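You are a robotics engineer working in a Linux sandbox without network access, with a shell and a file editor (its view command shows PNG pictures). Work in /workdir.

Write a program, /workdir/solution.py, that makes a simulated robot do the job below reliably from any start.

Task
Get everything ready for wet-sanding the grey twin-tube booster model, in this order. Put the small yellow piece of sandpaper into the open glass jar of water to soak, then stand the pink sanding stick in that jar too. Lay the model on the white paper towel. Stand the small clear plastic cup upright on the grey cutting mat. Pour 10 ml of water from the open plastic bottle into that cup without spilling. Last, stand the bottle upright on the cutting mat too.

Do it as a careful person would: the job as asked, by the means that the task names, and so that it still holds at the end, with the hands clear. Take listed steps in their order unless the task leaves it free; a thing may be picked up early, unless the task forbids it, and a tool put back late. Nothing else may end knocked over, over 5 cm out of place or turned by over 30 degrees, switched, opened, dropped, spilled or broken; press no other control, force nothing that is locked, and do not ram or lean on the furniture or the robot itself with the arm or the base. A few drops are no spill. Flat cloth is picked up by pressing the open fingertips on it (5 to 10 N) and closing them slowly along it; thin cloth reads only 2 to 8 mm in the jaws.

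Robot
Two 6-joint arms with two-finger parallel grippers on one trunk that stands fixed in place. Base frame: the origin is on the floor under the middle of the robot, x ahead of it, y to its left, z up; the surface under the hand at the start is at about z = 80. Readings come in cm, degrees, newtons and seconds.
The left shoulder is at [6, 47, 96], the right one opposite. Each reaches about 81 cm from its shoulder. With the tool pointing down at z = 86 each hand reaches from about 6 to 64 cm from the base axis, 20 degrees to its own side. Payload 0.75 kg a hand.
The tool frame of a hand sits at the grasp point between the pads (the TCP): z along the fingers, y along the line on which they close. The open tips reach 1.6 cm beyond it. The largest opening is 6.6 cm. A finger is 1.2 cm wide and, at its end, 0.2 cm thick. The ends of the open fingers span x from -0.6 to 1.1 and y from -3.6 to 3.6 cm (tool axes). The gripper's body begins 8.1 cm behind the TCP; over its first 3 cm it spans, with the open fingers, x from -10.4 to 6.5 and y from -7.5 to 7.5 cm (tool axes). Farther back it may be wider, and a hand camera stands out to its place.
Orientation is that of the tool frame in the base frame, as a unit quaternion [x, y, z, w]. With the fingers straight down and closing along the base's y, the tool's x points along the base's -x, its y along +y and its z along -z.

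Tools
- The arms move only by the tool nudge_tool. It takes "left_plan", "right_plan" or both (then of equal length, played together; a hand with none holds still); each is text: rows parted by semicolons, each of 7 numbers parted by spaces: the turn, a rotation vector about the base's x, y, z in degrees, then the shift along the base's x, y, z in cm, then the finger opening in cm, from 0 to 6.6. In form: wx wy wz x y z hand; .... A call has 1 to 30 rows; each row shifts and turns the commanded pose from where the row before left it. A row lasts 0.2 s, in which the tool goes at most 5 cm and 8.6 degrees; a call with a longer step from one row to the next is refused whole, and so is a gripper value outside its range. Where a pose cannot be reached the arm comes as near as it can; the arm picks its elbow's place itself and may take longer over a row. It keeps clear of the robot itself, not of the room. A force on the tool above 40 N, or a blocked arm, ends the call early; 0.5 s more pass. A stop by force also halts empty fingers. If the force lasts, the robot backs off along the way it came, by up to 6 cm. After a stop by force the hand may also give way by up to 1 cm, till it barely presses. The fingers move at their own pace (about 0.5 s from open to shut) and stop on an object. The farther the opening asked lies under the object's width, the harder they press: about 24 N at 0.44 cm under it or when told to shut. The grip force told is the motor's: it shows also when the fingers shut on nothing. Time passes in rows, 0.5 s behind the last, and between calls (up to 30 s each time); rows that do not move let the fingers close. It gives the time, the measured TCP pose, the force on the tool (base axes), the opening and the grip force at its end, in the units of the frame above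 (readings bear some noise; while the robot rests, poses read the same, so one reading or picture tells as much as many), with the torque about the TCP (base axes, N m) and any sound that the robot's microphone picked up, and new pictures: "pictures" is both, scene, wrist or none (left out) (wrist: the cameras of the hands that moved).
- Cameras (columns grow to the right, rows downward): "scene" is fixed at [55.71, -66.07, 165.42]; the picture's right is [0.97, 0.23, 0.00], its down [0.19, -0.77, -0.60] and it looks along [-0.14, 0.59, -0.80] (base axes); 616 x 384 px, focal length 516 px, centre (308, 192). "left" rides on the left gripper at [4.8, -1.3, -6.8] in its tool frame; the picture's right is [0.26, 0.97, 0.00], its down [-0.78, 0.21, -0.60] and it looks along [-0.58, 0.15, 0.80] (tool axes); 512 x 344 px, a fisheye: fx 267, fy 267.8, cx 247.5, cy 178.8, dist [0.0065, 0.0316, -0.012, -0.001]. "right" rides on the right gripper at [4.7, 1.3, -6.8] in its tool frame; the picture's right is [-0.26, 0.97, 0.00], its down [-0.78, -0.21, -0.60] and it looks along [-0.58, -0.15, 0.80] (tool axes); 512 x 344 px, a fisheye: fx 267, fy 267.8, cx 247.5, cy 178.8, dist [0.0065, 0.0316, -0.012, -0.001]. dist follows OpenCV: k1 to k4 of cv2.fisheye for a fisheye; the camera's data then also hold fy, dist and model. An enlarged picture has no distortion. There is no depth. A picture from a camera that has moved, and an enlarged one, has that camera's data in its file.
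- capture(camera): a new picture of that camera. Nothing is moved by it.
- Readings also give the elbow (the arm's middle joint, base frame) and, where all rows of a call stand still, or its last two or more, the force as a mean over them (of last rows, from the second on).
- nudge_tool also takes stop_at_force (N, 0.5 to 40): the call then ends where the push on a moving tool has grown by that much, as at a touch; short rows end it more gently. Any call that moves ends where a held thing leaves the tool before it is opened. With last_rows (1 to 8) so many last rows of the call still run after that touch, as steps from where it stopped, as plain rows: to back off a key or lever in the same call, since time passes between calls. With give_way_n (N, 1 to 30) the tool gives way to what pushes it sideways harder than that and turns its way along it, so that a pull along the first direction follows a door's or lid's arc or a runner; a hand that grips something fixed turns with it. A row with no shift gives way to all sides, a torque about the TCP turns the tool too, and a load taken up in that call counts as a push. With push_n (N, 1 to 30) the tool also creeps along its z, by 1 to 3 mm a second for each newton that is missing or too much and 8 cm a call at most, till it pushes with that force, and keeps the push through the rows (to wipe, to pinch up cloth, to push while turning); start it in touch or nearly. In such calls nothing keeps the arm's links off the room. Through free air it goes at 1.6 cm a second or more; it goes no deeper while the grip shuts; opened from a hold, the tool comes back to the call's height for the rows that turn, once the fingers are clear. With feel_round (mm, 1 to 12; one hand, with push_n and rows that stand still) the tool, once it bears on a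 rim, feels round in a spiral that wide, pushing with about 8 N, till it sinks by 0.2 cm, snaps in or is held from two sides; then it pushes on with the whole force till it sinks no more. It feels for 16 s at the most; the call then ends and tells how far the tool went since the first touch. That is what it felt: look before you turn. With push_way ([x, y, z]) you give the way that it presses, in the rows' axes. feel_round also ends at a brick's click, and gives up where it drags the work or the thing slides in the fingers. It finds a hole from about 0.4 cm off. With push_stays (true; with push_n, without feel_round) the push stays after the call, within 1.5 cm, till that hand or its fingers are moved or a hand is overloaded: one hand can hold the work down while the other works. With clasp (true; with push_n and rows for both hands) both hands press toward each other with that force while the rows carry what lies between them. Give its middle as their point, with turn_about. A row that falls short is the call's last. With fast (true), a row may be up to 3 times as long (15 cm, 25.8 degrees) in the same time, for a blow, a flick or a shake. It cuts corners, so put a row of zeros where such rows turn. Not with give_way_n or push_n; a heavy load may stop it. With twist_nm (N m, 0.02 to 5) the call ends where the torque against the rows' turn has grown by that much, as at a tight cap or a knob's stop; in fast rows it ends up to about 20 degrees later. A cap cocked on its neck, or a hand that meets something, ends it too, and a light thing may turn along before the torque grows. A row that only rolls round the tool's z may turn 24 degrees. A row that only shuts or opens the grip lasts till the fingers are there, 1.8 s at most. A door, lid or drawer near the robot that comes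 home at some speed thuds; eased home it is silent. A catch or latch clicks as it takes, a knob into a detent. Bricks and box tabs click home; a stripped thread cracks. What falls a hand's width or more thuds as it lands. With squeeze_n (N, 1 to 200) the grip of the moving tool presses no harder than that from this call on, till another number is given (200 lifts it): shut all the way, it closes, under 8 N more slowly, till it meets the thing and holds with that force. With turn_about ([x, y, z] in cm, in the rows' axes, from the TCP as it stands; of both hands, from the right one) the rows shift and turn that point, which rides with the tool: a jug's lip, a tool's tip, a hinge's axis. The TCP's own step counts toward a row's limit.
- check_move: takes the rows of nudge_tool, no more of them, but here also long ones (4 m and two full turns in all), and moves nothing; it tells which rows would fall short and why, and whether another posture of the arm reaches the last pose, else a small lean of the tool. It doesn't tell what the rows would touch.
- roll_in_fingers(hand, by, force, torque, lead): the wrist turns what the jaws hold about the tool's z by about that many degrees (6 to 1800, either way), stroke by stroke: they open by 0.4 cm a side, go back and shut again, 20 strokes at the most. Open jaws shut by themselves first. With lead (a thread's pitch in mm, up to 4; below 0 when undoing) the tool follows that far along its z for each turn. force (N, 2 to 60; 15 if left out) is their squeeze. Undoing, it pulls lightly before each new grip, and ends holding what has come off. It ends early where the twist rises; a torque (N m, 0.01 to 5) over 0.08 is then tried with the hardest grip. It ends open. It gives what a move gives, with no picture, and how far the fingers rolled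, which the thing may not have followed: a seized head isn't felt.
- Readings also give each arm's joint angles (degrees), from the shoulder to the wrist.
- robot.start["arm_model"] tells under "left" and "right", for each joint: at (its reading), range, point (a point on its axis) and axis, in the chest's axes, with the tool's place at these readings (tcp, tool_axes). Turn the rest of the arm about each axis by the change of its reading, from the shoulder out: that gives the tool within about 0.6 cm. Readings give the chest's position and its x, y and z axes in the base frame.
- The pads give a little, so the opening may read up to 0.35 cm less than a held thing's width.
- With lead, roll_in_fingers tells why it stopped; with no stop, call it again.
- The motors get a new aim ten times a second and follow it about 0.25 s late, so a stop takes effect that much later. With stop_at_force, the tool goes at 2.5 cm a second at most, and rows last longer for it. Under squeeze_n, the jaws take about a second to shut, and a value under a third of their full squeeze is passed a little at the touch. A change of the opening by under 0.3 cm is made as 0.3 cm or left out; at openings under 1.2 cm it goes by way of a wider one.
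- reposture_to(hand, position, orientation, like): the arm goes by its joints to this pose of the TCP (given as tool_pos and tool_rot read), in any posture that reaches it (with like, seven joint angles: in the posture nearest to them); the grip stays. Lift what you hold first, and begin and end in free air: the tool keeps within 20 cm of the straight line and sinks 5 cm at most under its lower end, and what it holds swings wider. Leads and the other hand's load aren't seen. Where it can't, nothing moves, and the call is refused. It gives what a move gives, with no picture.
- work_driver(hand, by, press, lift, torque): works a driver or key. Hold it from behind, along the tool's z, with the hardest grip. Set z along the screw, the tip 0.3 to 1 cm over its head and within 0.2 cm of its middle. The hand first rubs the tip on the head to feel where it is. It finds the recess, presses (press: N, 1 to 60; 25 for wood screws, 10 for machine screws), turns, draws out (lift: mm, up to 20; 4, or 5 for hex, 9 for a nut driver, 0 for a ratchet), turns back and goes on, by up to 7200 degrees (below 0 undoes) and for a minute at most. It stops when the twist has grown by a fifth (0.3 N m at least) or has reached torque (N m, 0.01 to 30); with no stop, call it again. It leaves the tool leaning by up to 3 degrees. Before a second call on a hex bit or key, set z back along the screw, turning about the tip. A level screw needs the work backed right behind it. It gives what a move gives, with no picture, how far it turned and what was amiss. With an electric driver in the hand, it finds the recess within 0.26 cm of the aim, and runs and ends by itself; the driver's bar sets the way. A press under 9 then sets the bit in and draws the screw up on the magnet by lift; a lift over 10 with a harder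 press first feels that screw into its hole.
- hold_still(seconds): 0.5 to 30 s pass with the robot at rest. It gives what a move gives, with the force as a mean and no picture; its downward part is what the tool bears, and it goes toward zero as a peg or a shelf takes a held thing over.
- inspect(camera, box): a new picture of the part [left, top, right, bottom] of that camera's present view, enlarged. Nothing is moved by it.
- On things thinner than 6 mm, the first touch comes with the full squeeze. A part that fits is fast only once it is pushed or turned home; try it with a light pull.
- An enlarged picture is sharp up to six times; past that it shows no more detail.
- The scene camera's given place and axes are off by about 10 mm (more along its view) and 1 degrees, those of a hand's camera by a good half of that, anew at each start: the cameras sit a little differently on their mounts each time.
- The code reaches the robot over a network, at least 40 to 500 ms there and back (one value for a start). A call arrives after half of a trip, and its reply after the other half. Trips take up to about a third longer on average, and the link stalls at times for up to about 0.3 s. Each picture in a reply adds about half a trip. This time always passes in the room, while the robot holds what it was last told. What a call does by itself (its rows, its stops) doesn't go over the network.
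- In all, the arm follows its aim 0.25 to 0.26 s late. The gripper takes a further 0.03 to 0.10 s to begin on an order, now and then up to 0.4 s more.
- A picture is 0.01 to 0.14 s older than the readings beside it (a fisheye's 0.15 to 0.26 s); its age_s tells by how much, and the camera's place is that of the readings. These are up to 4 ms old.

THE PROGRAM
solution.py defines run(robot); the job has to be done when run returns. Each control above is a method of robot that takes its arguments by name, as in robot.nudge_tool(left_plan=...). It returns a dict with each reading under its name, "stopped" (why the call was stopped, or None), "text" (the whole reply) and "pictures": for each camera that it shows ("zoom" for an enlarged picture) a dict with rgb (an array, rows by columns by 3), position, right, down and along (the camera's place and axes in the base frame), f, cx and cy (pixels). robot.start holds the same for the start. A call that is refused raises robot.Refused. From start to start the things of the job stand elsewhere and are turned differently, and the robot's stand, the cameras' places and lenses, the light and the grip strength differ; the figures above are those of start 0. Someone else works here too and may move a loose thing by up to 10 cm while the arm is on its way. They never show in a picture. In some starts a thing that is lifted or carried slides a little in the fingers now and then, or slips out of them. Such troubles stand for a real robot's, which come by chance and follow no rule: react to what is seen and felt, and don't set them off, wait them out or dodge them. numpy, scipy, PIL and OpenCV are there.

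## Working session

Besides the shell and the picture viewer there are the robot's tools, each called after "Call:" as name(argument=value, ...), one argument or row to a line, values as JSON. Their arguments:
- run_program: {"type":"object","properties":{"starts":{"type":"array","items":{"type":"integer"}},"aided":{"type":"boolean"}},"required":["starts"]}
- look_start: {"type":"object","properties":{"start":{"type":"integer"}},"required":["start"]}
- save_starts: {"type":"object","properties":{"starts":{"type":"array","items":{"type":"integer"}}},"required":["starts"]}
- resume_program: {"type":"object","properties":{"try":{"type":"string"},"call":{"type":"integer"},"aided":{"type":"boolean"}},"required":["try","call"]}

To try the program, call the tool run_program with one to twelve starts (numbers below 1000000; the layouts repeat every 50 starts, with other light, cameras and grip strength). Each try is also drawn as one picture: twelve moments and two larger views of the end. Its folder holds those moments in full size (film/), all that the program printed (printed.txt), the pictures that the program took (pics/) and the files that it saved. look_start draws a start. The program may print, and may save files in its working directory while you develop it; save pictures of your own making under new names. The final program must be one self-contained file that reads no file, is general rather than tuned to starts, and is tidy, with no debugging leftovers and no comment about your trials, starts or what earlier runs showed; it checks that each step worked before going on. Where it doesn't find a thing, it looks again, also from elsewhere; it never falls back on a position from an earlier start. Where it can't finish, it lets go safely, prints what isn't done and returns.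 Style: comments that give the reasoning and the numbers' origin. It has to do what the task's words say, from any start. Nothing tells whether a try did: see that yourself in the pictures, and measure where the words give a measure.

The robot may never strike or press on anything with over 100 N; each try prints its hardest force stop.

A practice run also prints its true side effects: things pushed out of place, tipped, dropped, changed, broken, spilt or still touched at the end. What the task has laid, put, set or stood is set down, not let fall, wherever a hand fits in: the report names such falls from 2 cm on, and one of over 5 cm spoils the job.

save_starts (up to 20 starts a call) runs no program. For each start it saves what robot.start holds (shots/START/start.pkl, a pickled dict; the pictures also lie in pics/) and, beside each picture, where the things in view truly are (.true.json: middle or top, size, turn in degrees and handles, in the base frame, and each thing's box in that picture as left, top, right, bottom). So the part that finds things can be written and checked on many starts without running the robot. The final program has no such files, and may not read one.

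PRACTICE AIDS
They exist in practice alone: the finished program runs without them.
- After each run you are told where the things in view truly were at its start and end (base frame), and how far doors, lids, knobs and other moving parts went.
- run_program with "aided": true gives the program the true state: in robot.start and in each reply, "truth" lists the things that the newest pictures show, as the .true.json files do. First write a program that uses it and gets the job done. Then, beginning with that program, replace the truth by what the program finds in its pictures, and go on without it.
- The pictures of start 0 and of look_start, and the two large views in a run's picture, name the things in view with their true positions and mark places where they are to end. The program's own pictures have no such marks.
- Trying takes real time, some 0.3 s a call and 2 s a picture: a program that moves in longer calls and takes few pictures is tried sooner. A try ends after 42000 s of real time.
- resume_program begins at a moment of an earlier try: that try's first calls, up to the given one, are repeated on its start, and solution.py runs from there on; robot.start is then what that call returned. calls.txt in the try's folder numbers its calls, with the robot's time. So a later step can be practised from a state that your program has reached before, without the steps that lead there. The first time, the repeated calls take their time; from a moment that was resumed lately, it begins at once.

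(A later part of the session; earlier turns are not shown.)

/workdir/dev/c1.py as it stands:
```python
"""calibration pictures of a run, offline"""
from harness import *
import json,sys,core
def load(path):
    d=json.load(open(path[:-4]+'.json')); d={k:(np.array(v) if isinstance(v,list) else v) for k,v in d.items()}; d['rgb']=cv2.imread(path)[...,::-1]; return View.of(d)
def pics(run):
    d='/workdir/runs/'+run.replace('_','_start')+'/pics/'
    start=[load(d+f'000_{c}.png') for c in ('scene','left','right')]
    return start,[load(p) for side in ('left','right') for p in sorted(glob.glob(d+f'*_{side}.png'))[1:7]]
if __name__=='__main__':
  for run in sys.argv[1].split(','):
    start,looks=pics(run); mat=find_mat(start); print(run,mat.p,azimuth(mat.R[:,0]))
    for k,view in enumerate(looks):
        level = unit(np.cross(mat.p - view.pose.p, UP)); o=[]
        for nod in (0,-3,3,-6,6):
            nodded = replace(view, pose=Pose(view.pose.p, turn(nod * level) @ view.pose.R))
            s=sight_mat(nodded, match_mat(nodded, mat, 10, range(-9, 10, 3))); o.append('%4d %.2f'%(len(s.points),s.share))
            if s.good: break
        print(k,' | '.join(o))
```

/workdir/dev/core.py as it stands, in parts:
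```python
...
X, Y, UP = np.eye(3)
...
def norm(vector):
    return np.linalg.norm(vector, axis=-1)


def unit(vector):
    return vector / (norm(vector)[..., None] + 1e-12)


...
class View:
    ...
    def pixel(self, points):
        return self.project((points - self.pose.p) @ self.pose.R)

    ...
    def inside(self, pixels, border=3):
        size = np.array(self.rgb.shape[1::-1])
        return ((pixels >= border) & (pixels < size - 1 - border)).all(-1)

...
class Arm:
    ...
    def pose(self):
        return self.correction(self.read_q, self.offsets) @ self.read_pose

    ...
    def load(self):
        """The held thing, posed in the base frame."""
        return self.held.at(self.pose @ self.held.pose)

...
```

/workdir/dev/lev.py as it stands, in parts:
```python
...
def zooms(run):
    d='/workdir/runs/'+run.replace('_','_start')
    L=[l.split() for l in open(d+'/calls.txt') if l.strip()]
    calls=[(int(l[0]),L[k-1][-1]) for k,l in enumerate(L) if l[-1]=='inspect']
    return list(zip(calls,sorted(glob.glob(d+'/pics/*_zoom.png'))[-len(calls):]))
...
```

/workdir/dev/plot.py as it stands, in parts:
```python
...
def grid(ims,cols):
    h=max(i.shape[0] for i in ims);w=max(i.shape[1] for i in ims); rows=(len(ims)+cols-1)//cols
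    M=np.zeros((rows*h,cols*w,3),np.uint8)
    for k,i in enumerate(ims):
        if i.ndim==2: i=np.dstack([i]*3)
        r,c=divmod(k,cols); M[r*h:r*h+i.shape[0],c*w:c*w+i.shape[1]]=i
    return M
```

Call:
run_program(
  starts=[44,45,46,47,48,49],
  aided=false,
)

```text
start 44: the program ran to its end; ended at 651 s after 386 calls; force stops 0; side effects: none; picture: runs/053_start44/film.png
truly, at the start (base frame, cm): curled sandpaper middle [33.5, -26.5, 80.2], its own corners [[33.5, -23.6, 80.0], [30.8, -27.6, 80.0], [33.5, -29.4, 80.0], [36.2, -25.4, 80.0]], 100% lying open; rinse jar middle [42.1, -23.6, 83.7], turned -68.0 degrees; fine sanding stick middle [25.7, -14.6, 80.4], turned -164.0 degrees; twin booster model middle [60.3, -20.4, 81.8], turned -126.0 degrees; paper towel middle [41.0, -47.0, 80.0], its own corners [[32.4, -33.6, 80.3], [34.1, -61.4, 80.1], [49.6, -60.5, 80.0], [47.9, -32.6, 80.3]], 100% lying open; water cup middle [38.0, -12.4, 81.9], turned -97.0 degrees; cutting mat top [67.5, -19.0, 80.2], turned -90.0 degrees; water bottle middle [30.6, 1.0, 88.1], turned -40.0 degrees; paint shaker plug middle [35.0, 55.3, 88.0], turned 0.0 degrees; reflector lamp plug middle [46.5, 55.3, 88.0], turned 0.0 degrees; paint shaker cord middle [46.6, 45.4, 80.7]; reflector lamp cord middle [50.8, 50.9, 80.9]; reflector lamp switch middle [63.1, 51.2, 82.6], turned to 13.0 degrees (shut -13.0, open 13.0); shaker switch middle [59.8, 31.6, 83.2], turned to -13.0 degrees (shut -13.0, open 13.0); shaker jar holder middle [66.5, 35.0, 87.2], turned to 0.0 degrees (shut -50.0, open 50.0); display base middle [58.0, -57.5, 81.0], turned -90.0 degrees
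truly, at the end (base frame, cm): curled sandpaper middle [41.9, -23.7, 81.6], its own corners [[40.5, -25.7, 82.8], [44.4, -23.4, 81.9], [43.5, -22.1, 80.5], [39.4, -24.0, 80.4]], 60% lying open; rinse jar middle [42.1, -23.6, 83.7], turned -68.0 degrees; fine sanding stick middle [42.7, -25.1, 87.2], turned 112.0 degrees; twin booster model middle [41.0, -46.7, 81.7], turned -87.0 degrees; paper towel middle [41.0, -47.0, 80.0], its own corners [[32.5, -33.5, 80.4], [34.2, -61.4, 80.1], [49.6, -60.5, 80.0], [47.9, -32.6, 80.3]], 100% lying open; water cup middle [54.3, -10.5, 82.1], turned -78.0 degrees; cutting mat top [67.5, -19.0, 80.2], turned -90.0 degrees; water bottle middle [57.4, -19.9, 88.3], turned -51.0 degrees; paint shaker plug middle [35.0, 55.3, 88.0], turned 0.0 degrees
truly, parts that move: reflector lamp switch turns from -13 (shut) to 13 (open) degrees: 13 at the start, 13 to 13 on the way, 13 at the end; shaker switch turns from -13 (shut) to 13 (open) degrees: -13 at the start, -13 to -13 on the way, -13 at the end; shaker jar holder turns from -50 (shut) to 50 (open) degrees: 0 at the start, 0 to 0 on the way, 0 at the end; black clamp handle turns from 0 (shut) to 40 (open) degrees: -0 at the start, -0 to -0 on the way, -0 at the end; booth fan switch turns from -13 (shut) to 13 (open) degrees: -13 at the start, -13 to -13 on the way, -13 at the end; booth light switch turns from -13 (shut) to 13 (open) degrees: -13 at the start, -13 to -13 on the way, -13 at the end
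done: sandpaper into the jar
done: sanding stick into the jar
done: model onto the towel
done: cup onto the mat
poured 9.5 ml
done: 10 ml into the cup, bottle onto the mat

start 45: the program ran to its end; ended at 565 s after 393 calls; force stops 0; side effects: none; picture: runs/053_start45/film.png
truly, at the start (base frame, cm): curled sandpaper middle [38.5, -21.5, 80.2], its own corners [[38.5, -18.6, 80.0], [35.8, -22.6, 80.0], [38.6, -24.4, 80.0], [41.2, -20.4, 80.0]], 100% lying open; rinse jar middle [33.0, -11.2, 83.7], turned -92.0 degrees; fine sanding stick middle [27.8, 2.0, 80.4], turned -69.0 degrees; twin booster model middle [65.3, -15.3, 81.8], turned -126.0 degrees; paper towel middle [46.0, -42.0, 80.0], its own corners [[37.4, -28.5, 80.3], [39.1, -56.4, 80.1], [54.6, -55.5, 80.0], [52.9, -27.6, 80.3]], 100% lying open; water cup middle [43.8, -7.6, 81.9], turned -2.0 degrees; cutting mat top [72.5, -14.0, 80.2], turned -90.0 degrees; water bottle middle [42.3, 3.4, 88.1], turned 31.0 degrees; unpainted model wing middle [60.0, 17.5, 80.2], turned -95.0 degrees; stirring stick middle [56.5, 27.0, 80.1], turned -87.0 degrees
truly, at the end (base frame, cm): curled sandpaper middle [33.2, -11.2, 80.7], its own corners [[31.0, -12.9, 80.4], [35.6, -11.9, 80.4], [35.2, -10.2, 80.9], [30.8, -9.7, 80.6]], 80% lying open; rinse jar middle [33.0, -11.2, 83.7], turned -92.0 degrees; fine sanding stick middle [33.0, -12.6, 86.9], turned 90.0 degrees; twin booster model middle [46.3, -41.7, 81.7], turned -86.0 degrees; paper towel middle [46.1, -42.0, 80.0], its own corners [[37.4, -28.6, 80.4], [39.2, -56.5, 80.1], [54.7, -55.5, 80.0], [52.9, -27.6, 80.3]], 100% lying open; water cup middle [59.0, -6.9, 82.1], turned -70.0 degrees; cutting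 mat top [72.5, -14.0, 80.2], turned -90.0 degrees; water bottle middle [60.8, -15.1, 88.3], turned -20.0 degrees; paint shaker plug middle [40.0, 60.3, 88.0], turned 0.0 degrees
truly, parts that move: black clamp handle turns from 0 (shut) to 40 (open) degrees: -0 at the start, -0 to -0 on the way, -0 at the end; shaker jar holder turns from -50 (shut) to 50 (open) degrees: 0 at the start, 0 to 0 on the way, 0 at the end; shaker switch turns from -13 (shut) to 13 (open) degrees: -13 at the start, -13 to -13 on the way, -13 at the end; booth fan switch turns from -13 (shut) to 13 (open) degrees: -13 at the start, -13 to -13 on the way, -13 at the end
done: sandpaper into the jar
done: sanding stick into the jar
done: model onto the towel
done: cup onto the mat
poured 10.4 ml
done: 10 ml into the cup, bottle onto the mat

start 46: the program ran to its end; ended at 518 s after 392 calls; force stops 0; side effects: none; picture: runs/053_start46/film.png
truly, at the start (base frame, cm): curled sandpaper middle [33.5, -16.5, 80.2], its own corners [[33.5, -13.6, 80.0], [30.8, -17.6, 80.0], [33.6, -19.4, 80.0], [36.2, -15.4, 80.0]], 100% lying open; rinse jar middle [44.1, -18.4, 83.7], turned -118.0 degrees; fine sanding stick middle [30.0, -5.3, 80.4], turned -12.0 degrees; twin booster model middle [60.3, -10.4, 81.8], turned -126.0 degrees; paper towel middle [41.0, -37.0, 80.0], its own corners [[32.4, -23.6, 80.3], [34.1, -51.4, 80.1], [49.6, -50.5, 80.0], [47.9, -22.6, 80.3]], 100% lying open; water cup middle [40.8, 2.0, 81.9], turned 137.0 degrees; cutting mat top [67.5, -9.0, 80.2], turned -90.0 degrees; water bottle middle [39.5, 19.3, 88.1], turned -41.0 degrees; unpainted model wing middle [55.0, 22.5, 80.2], turned -95.0 degrees
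truly, at the end (base frame, cm): curled sandpaper middle [44.1, -18.0, 81.0], its own corners [[41.7, -17.6, 82.1], [46.2, -16.9, 81.7], [46.6, -18.3, 80.5], [42.4, -20.0, 80.4]], 70% lying open; rinse jar middle [44.0, -18.4, 83.7], turned -119.0 degrees; fine sanding stick middle [42.7, -17.1, 87.5], turned -45.0 degrees; twin booster model middle [41.1, -36.9, 81.7], turned -87.0 degrees; paper towel middle [41.0, -37.0, 80.0], its own corners [[32.4, -23.6, 80.4], [34.1, -51.5, 80.1], [49.6, -50.5, 80.0], [47.9, -22.6, 80.3]], 100% lying open; water cup middle [53.9, 3.1, 82.1], turned 90.0 degrees; cutting mat top [67.5, -9.0, 80.2], turned -90.0 degrees; water bottle middle [62.2, 2.5, 88.3], turned -27.0 degrees
truly, parts that move: black clamp handle turns from 0 (shut) to 40 (open) degrees: -0 at the start, -0 to -0 on the way, -0 at the end; shaker switch turns from -13 (shut) to 13 (open) degrees: -13 at the start, -13 to -13 on the way, -13 at the end; booth fan switch turns from -13 (shut) to 13 (open) degrees: -13 at the start, -13 to -13 on the way, -13 at the end; shaker jar holder turns from -50 (shut) to 50 (open) degrees: 0 at the start, 0 to 0 on the way, 0 at the end
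done: sandpaper into the jar
done: sanding stick into the jar
done: model onto the towel
done: cup onto the mat
poured 9.2 ml
done: 10 ml into the cup, bottle onto the mat

start 47: the program ran to its end; ended at 576 s after 375 calls; force stops 0; side effects: none; picture: runs/053_start47/film.png
truly, at the start (base frame, cm): curled sandpaper middle [33.5, -21.5, 80.2], its own corners [[33.5, -18.6, 80.0], [30.8, -22.6, 80.0], [33.6, -24.4, 80.0], [36.2, -20.4, 80.0]], 100% lying open; rinse jar middle [43.7, -18.7, 83.7], turned -111.0 degrees; fine sanding stick middle [25.0, -14.2, 80.4], turned 56.0 degrees; twin booster model middle [60.3, -15.3, 81.8], turned -126.0 degrees; paper towel middle [41.0, -42.0, 80.0], its own corners [[32.4, -28.5, 80.3], [34.1, -56.4, 80.1], [49.6, -55.5, 80.0], [47.9, -27.6, 80.3]], 100% lying open; water cup middle [36.2, -6.4, 81.9], turned -175.0 degrees; cutting mat top [67.5, -14.0, 80.2], turned -90.0 degrees; water bottle middle [26.5, 12.3, 88.1], turned -40.0 degrees; cutting mat middle [67.2, -19.9, 80.1], turned -90.0 degrees; unpainted model wing middle [55.0, 17.5, 80.2], turned -95.0 degrees; display base middle [58.0, -52.5, 81.0], turned -90.0 degrees; black clamp handle middle [62.5, 10.5, 80.7], turned to -0.0 degrees (shut 0.0, open 40.0); stirring stick middle [51.5, 27.0, 80.1], turned -87.0 degrees; spring clamp middle [63.7, 11.7, 80.6], turned -52.0 degrees
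truly, at the end (base frame, cm): rinse jar middle [43.7, -18.7, 83.7], turned -111.0 degrees; fine sanding stick middle [44.4, -20.0, 86.9], turned -61.0 degrees; twin booster model middle [41.1, -41.8, 81.7], turned -87.0 degrees; paper towel middle [41.0, -42.0, 80.0], its own corners [[32.4, -28.6, 80.4], [34.1, -56.4, 80.1], [49.6, -55.5, 80.0], [47.9, -27.6, 80.3]], 100% lying open; water cup middle [54.1, -10.4, 82.1], turned -137.0 degrees; cutting mat top [67.5, -14.0, 80.2], turned -90.0 degrees; water bottle middle [55.7, -23.0, 88.3], turned -54.0 degrees; paint shaker plug middle [35.0, 60.3, 88.0], turned 0.0 degrees
truly, parts that move: black clamp handle turns from 0 (shut) to 40 (open) degrees: -0 at the start, -0 to -0 on the way, -0 at the end; shaker switch turns from -13 (shut) to 13 (open) degrees: -13 at the start, -13 to -13 on the way, -13 at the end; booth fan switch turns from -13 (shut) to 13 (open) degrees: -13 at the start, -13 to -13 on the way, -13 at the end
done: sandpaper into the jar
done: sanding stick into the jar
done: model onto the towel
done: cup onto the mat
poured 9.4 ml
the bottle has moved in the fingers
done: 10 ml into the cup, bottle onto the mat

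start 48: the program ran to its end; ended at 620 s after 358 calls; force stops 0; side effects: none; picture: runs/053_start48/film.png
truly, at the start (base frame, cm): curled sandpaper middle [33.5, -16.5, 80.2], its own corners [[33.5, -13.6, 80.0], [30.8, -17.6, 80.0], [33.6, -19.4, 80.0], [36.2, -15.4, 80.0]], 100% lying open; rinse jar middle [43.4, -15.3, 83.7], turned 60.0 degrees; fine sanding stick middle [27.7, 3.1, 80.4], turned -20.0 degrees; twin booster model middle [60.3, -10.4, 81.8], turned -126.0 degrees; paper towel middle [41.0, -37.0, 80.0], its own corners [[32.4, -23.6, 80.3], [34.1, -51.4, 80.1], [49.6, -50.5, 80.0], [47.9, -22.6, 80.3]], 100% lying open; water cup middle [41.8, -2.4, 81.9], turned -156.0 degrees; cutting mat top [67.5, -9.0, 80.2], turned -90.0 degrees; water bottle middle [46.1, 11.3, 88.1], turned 170.0 degrees; cutting mat middle [67.2, -14.9, 80.1], turned -90.0 degrees; unpainted model wing middle [55.0, 22.5, 80.2], turned -95.0 degrees; display base middle [58.0, -47.5, 81.0], turned -90.0 degrees; black clamp handle middle [62.5, 15.5, 80.7], turned to -0.0 degrees (shut 0.0, open 40.0); stirring stick middle [51.5, 32.0, 80.1], turned -87.0 degrees
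truly, at the end (base frame, cm): curled sandpaper middle [43.3, -15.7, 81.4], its own corners [[40.9, -15.5, 82.7], [45.6, -15.5, 82.5], [45.6, -16.0, 80.6], [41.3, -16.9, 80.4]], 52% lying open; rinse jar middle [43.4, -15.3, 83.7], turned 60.0 degrees; fine sanding stick middle [44.4, -16.4, 87.1], turned -48.0 degrees; twin booster model middle [41.1, -36.8, 81.7], turned -86.0 degrees; paper towel middle [41.0, -37.0, 80.0], its own corners [[32.4, -23.6, 80.4], [34.1, -51.4, 80.1], [49.5, -50.5, 80.0], [47.9, -22.6, 80.3]], 100% lying open; water cup middle [55.5, -6.7, 82.1], turned -126.0 degrees; cutting mat top [67.5, -9.0, 80.2], turned -90.0 degrees; water bottle middle [55.7, -18.0, 88.3], turned 180.0 degrees
truly, parts that move: black clamp handle turns from 0 (shut) to 40 (open) degrees: -0 at the start, -0 to -0 on the way, -0 at the end; shaker jar holder turns from -50 (shut) to 50 (open) degrees: 0 at the start, 0 to 0 on the way, 0 at the end; shaker switch turns from -13 (shut) to 13 (open) degrees: -13 at the start, -13 to -13 on the way, -13 at the end
done: sandpaper into the jar
done: sanding stick into the jar
done: model onto the towel
done: cup onto the mat
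poured 9.1 ml
done: 10 ml into the cup, bottle onto the mat

start 49: the program ran to its end; ended at 687 s after 367 calls; force stops 0; side effects: none; picture: runs/053_start49/film.png
truly, at the start (base frame, cm): curled sandpaper middle [33.5, -11.5, 80.2], its own corners [[33.5, -8.6, 80.0], [30.8, -12.6, 80.0], [33.6, -14.4, 80.0], [36.2, -10.4, 80.0]], 100% lying open; rinse jar middle [35.1, 2.1, 83.7], turned -16.0 degrees; fine sanding stick middle [24.5, -7.6, 80.4], turned -58.0 degrees; twin booster model middle [60.3, -5.3, 81.8], turned -126.0 degrees; paper towel middle [41.0, -32.0, 80.0], its own corners [[32.4, -18.5, 80.3], [34.1, -46.4, 80.1], [49.6, -45.5, 80.0], [47.9, -17.6, 80.3]], 100% lying open; water cup middle [47.0, 11.1, 81.9], turned -146.0 degrees; cutting mat top [67.5, -4.0, 80.2], turned -90.0 degrees; water bottle middle [38.7, 17.2, 88.1], turned -16.0 degrees; unpainted model wing middle [55.0, 27.5, 80.2], turned -95.0 degrees
truly, at the end (base frame, cm): curled sandpaper middle [35.2, 2.3, 81.0], its own corners [[32.5, 2.4, 80.4], [36.9, 4.2, 80.9], [37.5, 2.6, 81.9], [33.6, 0.3, 82.0]], 67% lying open; rinse jar middle [35.1, 2.2, 83.7], turned -16.0 degrees; fine sanding stick middle [35.1, 0.4, 87.6], turned -92.0 degrees; twin booster model middle [41.1, -31.9, 81.7], turned -86.0 degrees; paper towel middle [41.1, -32.0, 80.0], its own corners [[32.5, -18.5, 80.3], [34.3, -46.4, 80.1], [49.7, -45.4, 80.0], [47.9, -17.5, 80.3]], 100% lying open; water cup middle [55.6, 8.0, 82.1], turned -105.0 degrees; cutting mat top [67.5, -4.0, 80.2], turned -90.0 degrees; water bottle middle [63.7, 7.9, 88.3], turned 39.0 degrees
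truly, parts that move: black clamp handle turns from 0 (shut) to 40 (open) degrees: -0 at the start, -0 to -0 on the way, -0 at the end; shaker switch turns from -13 (shut) to 13 (open) degrees: -13 at the start, -13 to -13 on the way, -13 at the end; booth fan switch turns from -13 (shut) to 13 (open) degrees: -13 at the start, -13 to -13 on the way, -13 at the end; shaker jar holder turns from -50 (shut) to 50 (open) degrees: 0 at the start, 0 to 0 on the way, 0 at the end
done: sandpaper into the jar
done: sanding stick into the jar
done: model onto the towel
done: cup onto the mat
poured 10.0 ml
done: 10 ml into the cup, bottle onto the mat
```

```bash
cd /workdir/dev; export OMP_NUM_THREADS=1; for s in 44 45 46 47 48 49; do echo "== $s"; python3 lev.py 053_$s | tr ' ' '\n' | tail -18 | tr '\n' ' '; cp m.png m_$s.png; echo; done; ls ../runs/053_start47/film
```

```text
== 44
310:9.9(0.95) 313:9.9(0.95) 317:9.9(0.95) 320:9.9(0.95) 324:10.0(0.95) 327:10.1(0.95) 331:10.1(0.95) 334:10.1(0.95) 338:10.1(0.95) 341:10.5(0.95) 344:10.5(0.95) 348:13.9(0.95) 351:15.6(0.95) 354:17.1(0.95) 357:19.1(0.95) 359s:18.0(0.95) 362:21.0(0.95) 364s:20.0(0.95) 
== 45
313:9.4(0.95) 317:9.5(0.95) 320:9.5(0.95) 324:9.4(0.95) 327:9.5(0.95) 331:9.4(0.96) 334:9.4(0.96) 338:11.0(0.94) 341:14.1(0.95) 344:15.1(0.96) 347:16.1(0.95) 350:17.1(0.95) 353:17.8(0.95) 355s:17.0(0.95) 358:18.4(0.95) 360s:17.5(0.95) 363:20.7(0.95) 365s:19.7(0.95) 
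== 46
317:10.8(0.85) 323:10.8(0.80) 326:10.8(0.80) 330:10.8(0.82) 333:10.8(0.82) 337:10.8(0.82) 340:11.5(0.82) 343:13.0(0.83) 346:13.4(0.84) 349:15.0(0.86) 352:16.9(0.89) 355:17.9(0.82) 358:18.3(0.70) 360s:17.4(0.80) 363:20.3(0.70) 365s:19.4(0.69) 368:21.0(0.58) 370s:19.7(0.61) 
== 47
301:10.1(0.95) 305:10.1(0.95) 308:10.1(0.95) 312:9.7(0.95) 315:9.7(0.95) 319:9.7(0.95) 322:10.1(0.94) 325:11.6(0.95) 328:10.9(0.93) 331:12.4(0.94) 334:13.1(0.94) 337:12.3(0.94) 341:15.0(0.93) 344:17.0(0.93) 347:18.5(0.93) 349s:17.5(0.93) 352:19.9(0.92) 354s:18.9(0.92) 
== 48
285:10.4(0.95) 289:10.4(0.95) 292:10.4(0.95) 296:10.7(0.95) 299:10.6(0.95) 303:10.6(0.95) 306:10.7(0.95) 310:10.6(0.95) 313:11.0(0.95) 316:13.6(0.95) 319:13.7(0.95) 322:14.2(0.95) 325:15.0(0.95) 328:17.1(0.95) 331:18.9(0.95) 333s:17.9(0.95) 336:20.8(0.95) 338s:19.8(0.95) 
== 49
294:10.2(0.89) 297:10.1(0.89) 301:10.2(0.90) 304:10.1(0.90) 308:9.7(0.89) 311:9.8(0.89) 315:9.8(0.90) 318:9.8(0.90) 322:10.3(0.90) 325:12.9(0.93) 328:13.6(0.93) 331:15.5(0.93) 334:17.3(0.92) 337:17.8(0.92) 340:19.3(0.92) 342s:18.3(0.92) 345:19.4(0.91) 347s:19.5(0.91) 
00_0s.png
01_28s.png
02_54s.png
03_71s.png
04_120s.png
05_159s.png
06_201s.png
07_254s.png
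08_319s.png
09_379s.png
10_467s.png
11_576s.png
```

View /workdir/runs/053_start47/film.png

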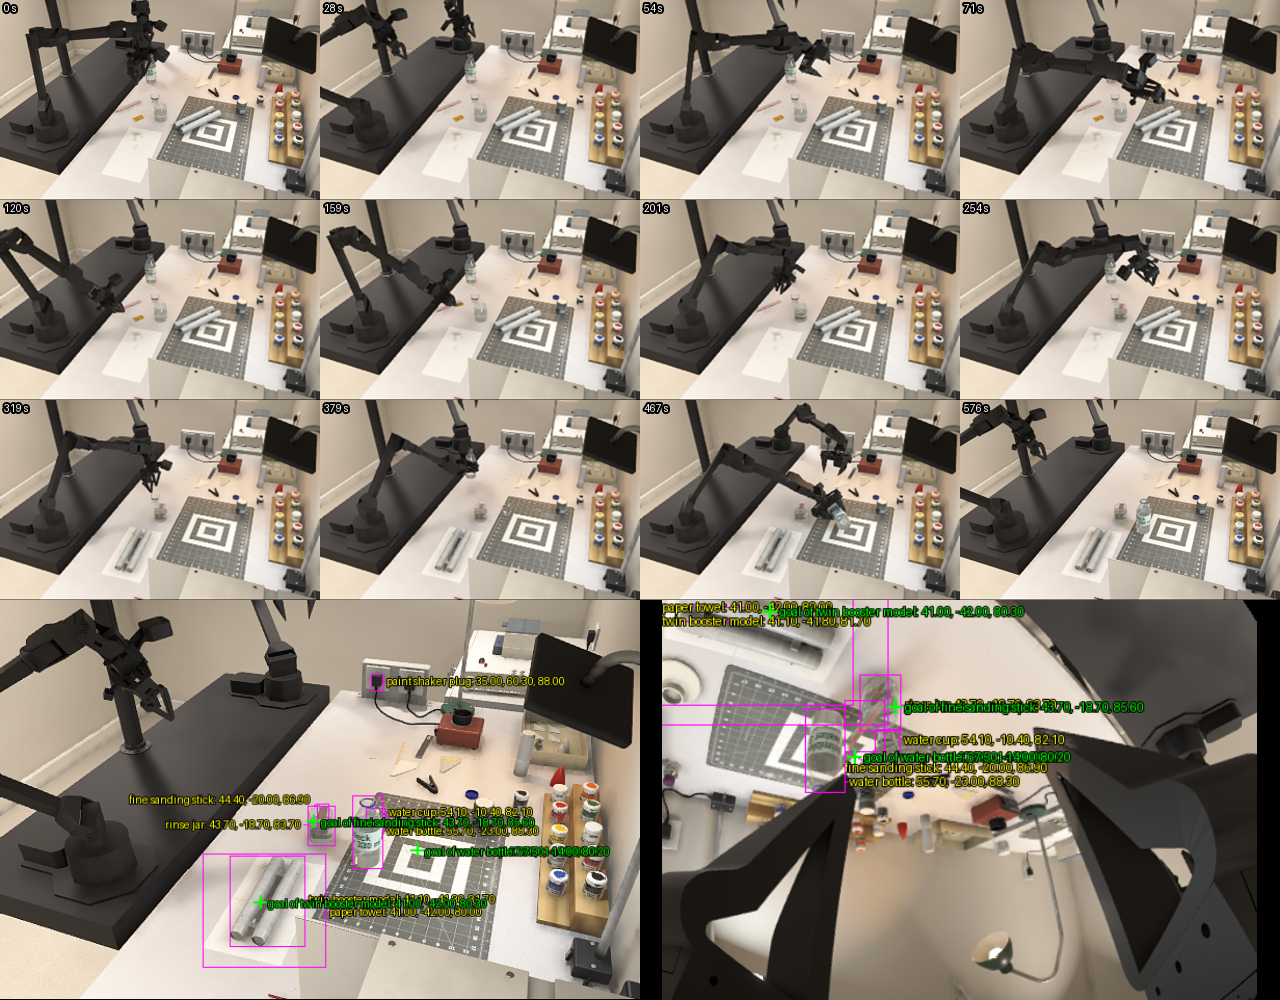

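```bash
cd /workdir/dev; export OMP_NUM_THREADS=1; cat > jarpics.py <<'E'
"""close-ups of the jar in unaided runs: last steep one, and a late one of the scene camera"""
from lev import *
def crop(v,p,r):
    c=v.pixel(p); s=v.focal[0]*r/norm(p-v.pose.p)
    M=np.array([[150/s,0,150-c[0]*150/s],[0,150/s,150-c[1]*150/s]])
    return cv2.warpAffine(np.clip(v.rgb,0,255).astype(np.uint8)[...,::-1].copy(),M,(300,300))
ims=[]
for a in sys.argv[1:]:
    run,x,y=a.split(','); p=np.array([float(x),float(y),83.0])
    V=[(c,load(f)) for (c,prev),f in zooms(run)]
    V=[(c,v) for c,v in V if v.inside(v.pixel(p),25) and (p-v.pose.p)@v.pose.R[:,2]>5]
    res=lambda v:v.focal[0]/norm(p-v.pose.p)
    steep=[(c,v) for c,v in V if unit(p-v.pose.p)[2]<-0.9 and v.pose.p[2]<125 and res(v)>22]
    scene=[(c,v) for c,v in V if v.pose.p[2]>135 and res(v)>10]
    for (c,v),r in ((max(steep,key=lambda t:res(t[1])+t[0]/8),5),(scene[-1],9)):
        im=crop(v,p+(r>6)*3*UP,r); cv2.putText(im,'%s call %d'%(run,c),(4,16),0,.55,(0,0,255),2); ims.append(im)
cv2.imwrite('m.png',grid(ims,4))
E
python3 jarpics.py 053_44,42.1,-23.6 053_45,33,-11.2 053_46,44,-18.4 053_47,43.7,-18.7 053_48,43.4,-15.3 053_49,35.1,2.2
```

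```text
(no output)
```

View /workdir/dev/m.png

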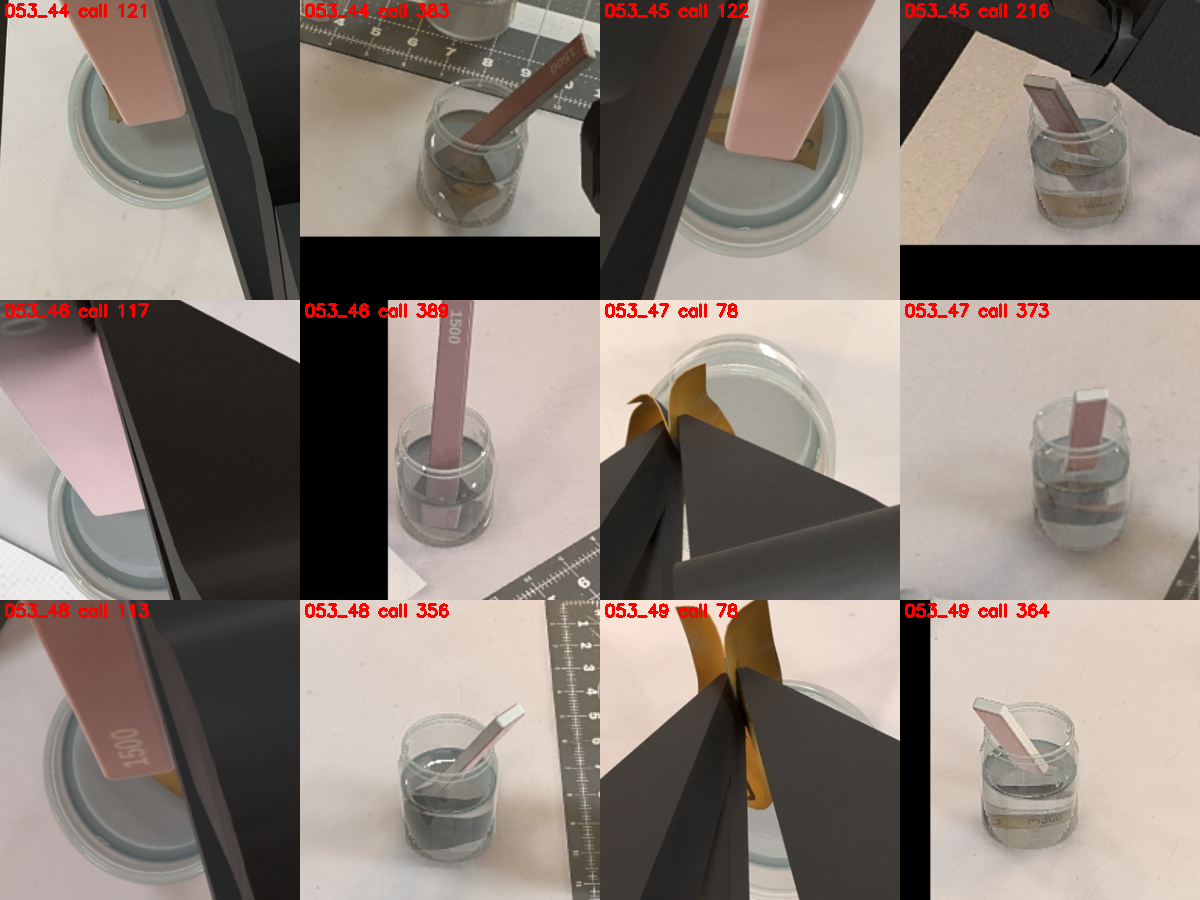

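```bash
cd /workdir; python3 - <<'E'
import os,re,collections
d=collections.defaultdict(list); S=set()
for r in sorted(os.listdir('runs')):
    m=re.match(r'(\d+)_start(\d+)',r)
    if m:
        S.add(int(m[2]))
        if int(m[1])>=44: d[int(m[2])%50].append(int(m[1]))
print(max(S),sorted(s for s in S if s>=300))
print({k:d.get(k,[]) for k in range(50)})
E
ls shots | sort -n | tail -3
```

```text
287 []
{0: [47], 1: [44, 45], 2: [44, 46], 3: [47], 4: [44], 5: [44, 45], 6: [45], 7: [47, 51], 8: [44, 46], 9: [45], 10: [46, 47], 11: [45], 12: [46], 13: [44, 45, 46], 14: [45, 46], 15: [47], 16: [47], 17: [44], 18: [47], 19: [44], 20: [47], 21: [], 22: [45, 46], 23: [47, 51], 24: [45], 25: [47], 26: [46], 27: [44, 47], 28: [46], 29: [44, 45, 46], 30: [45], 31: [45, 46], 32: [44], 33: [44, 47], 34: [46], 35: [49], 36: [49], 37: [49, 50, 50, 51, 51, 51, 51], 38: [49], 39: [52], 40: [52], 41: [52], 42: [52], 43: [52], 44: [53], 45: [53], 46: [53], 47: [53], 48: [53], 49: [53]}
234
257
273
```

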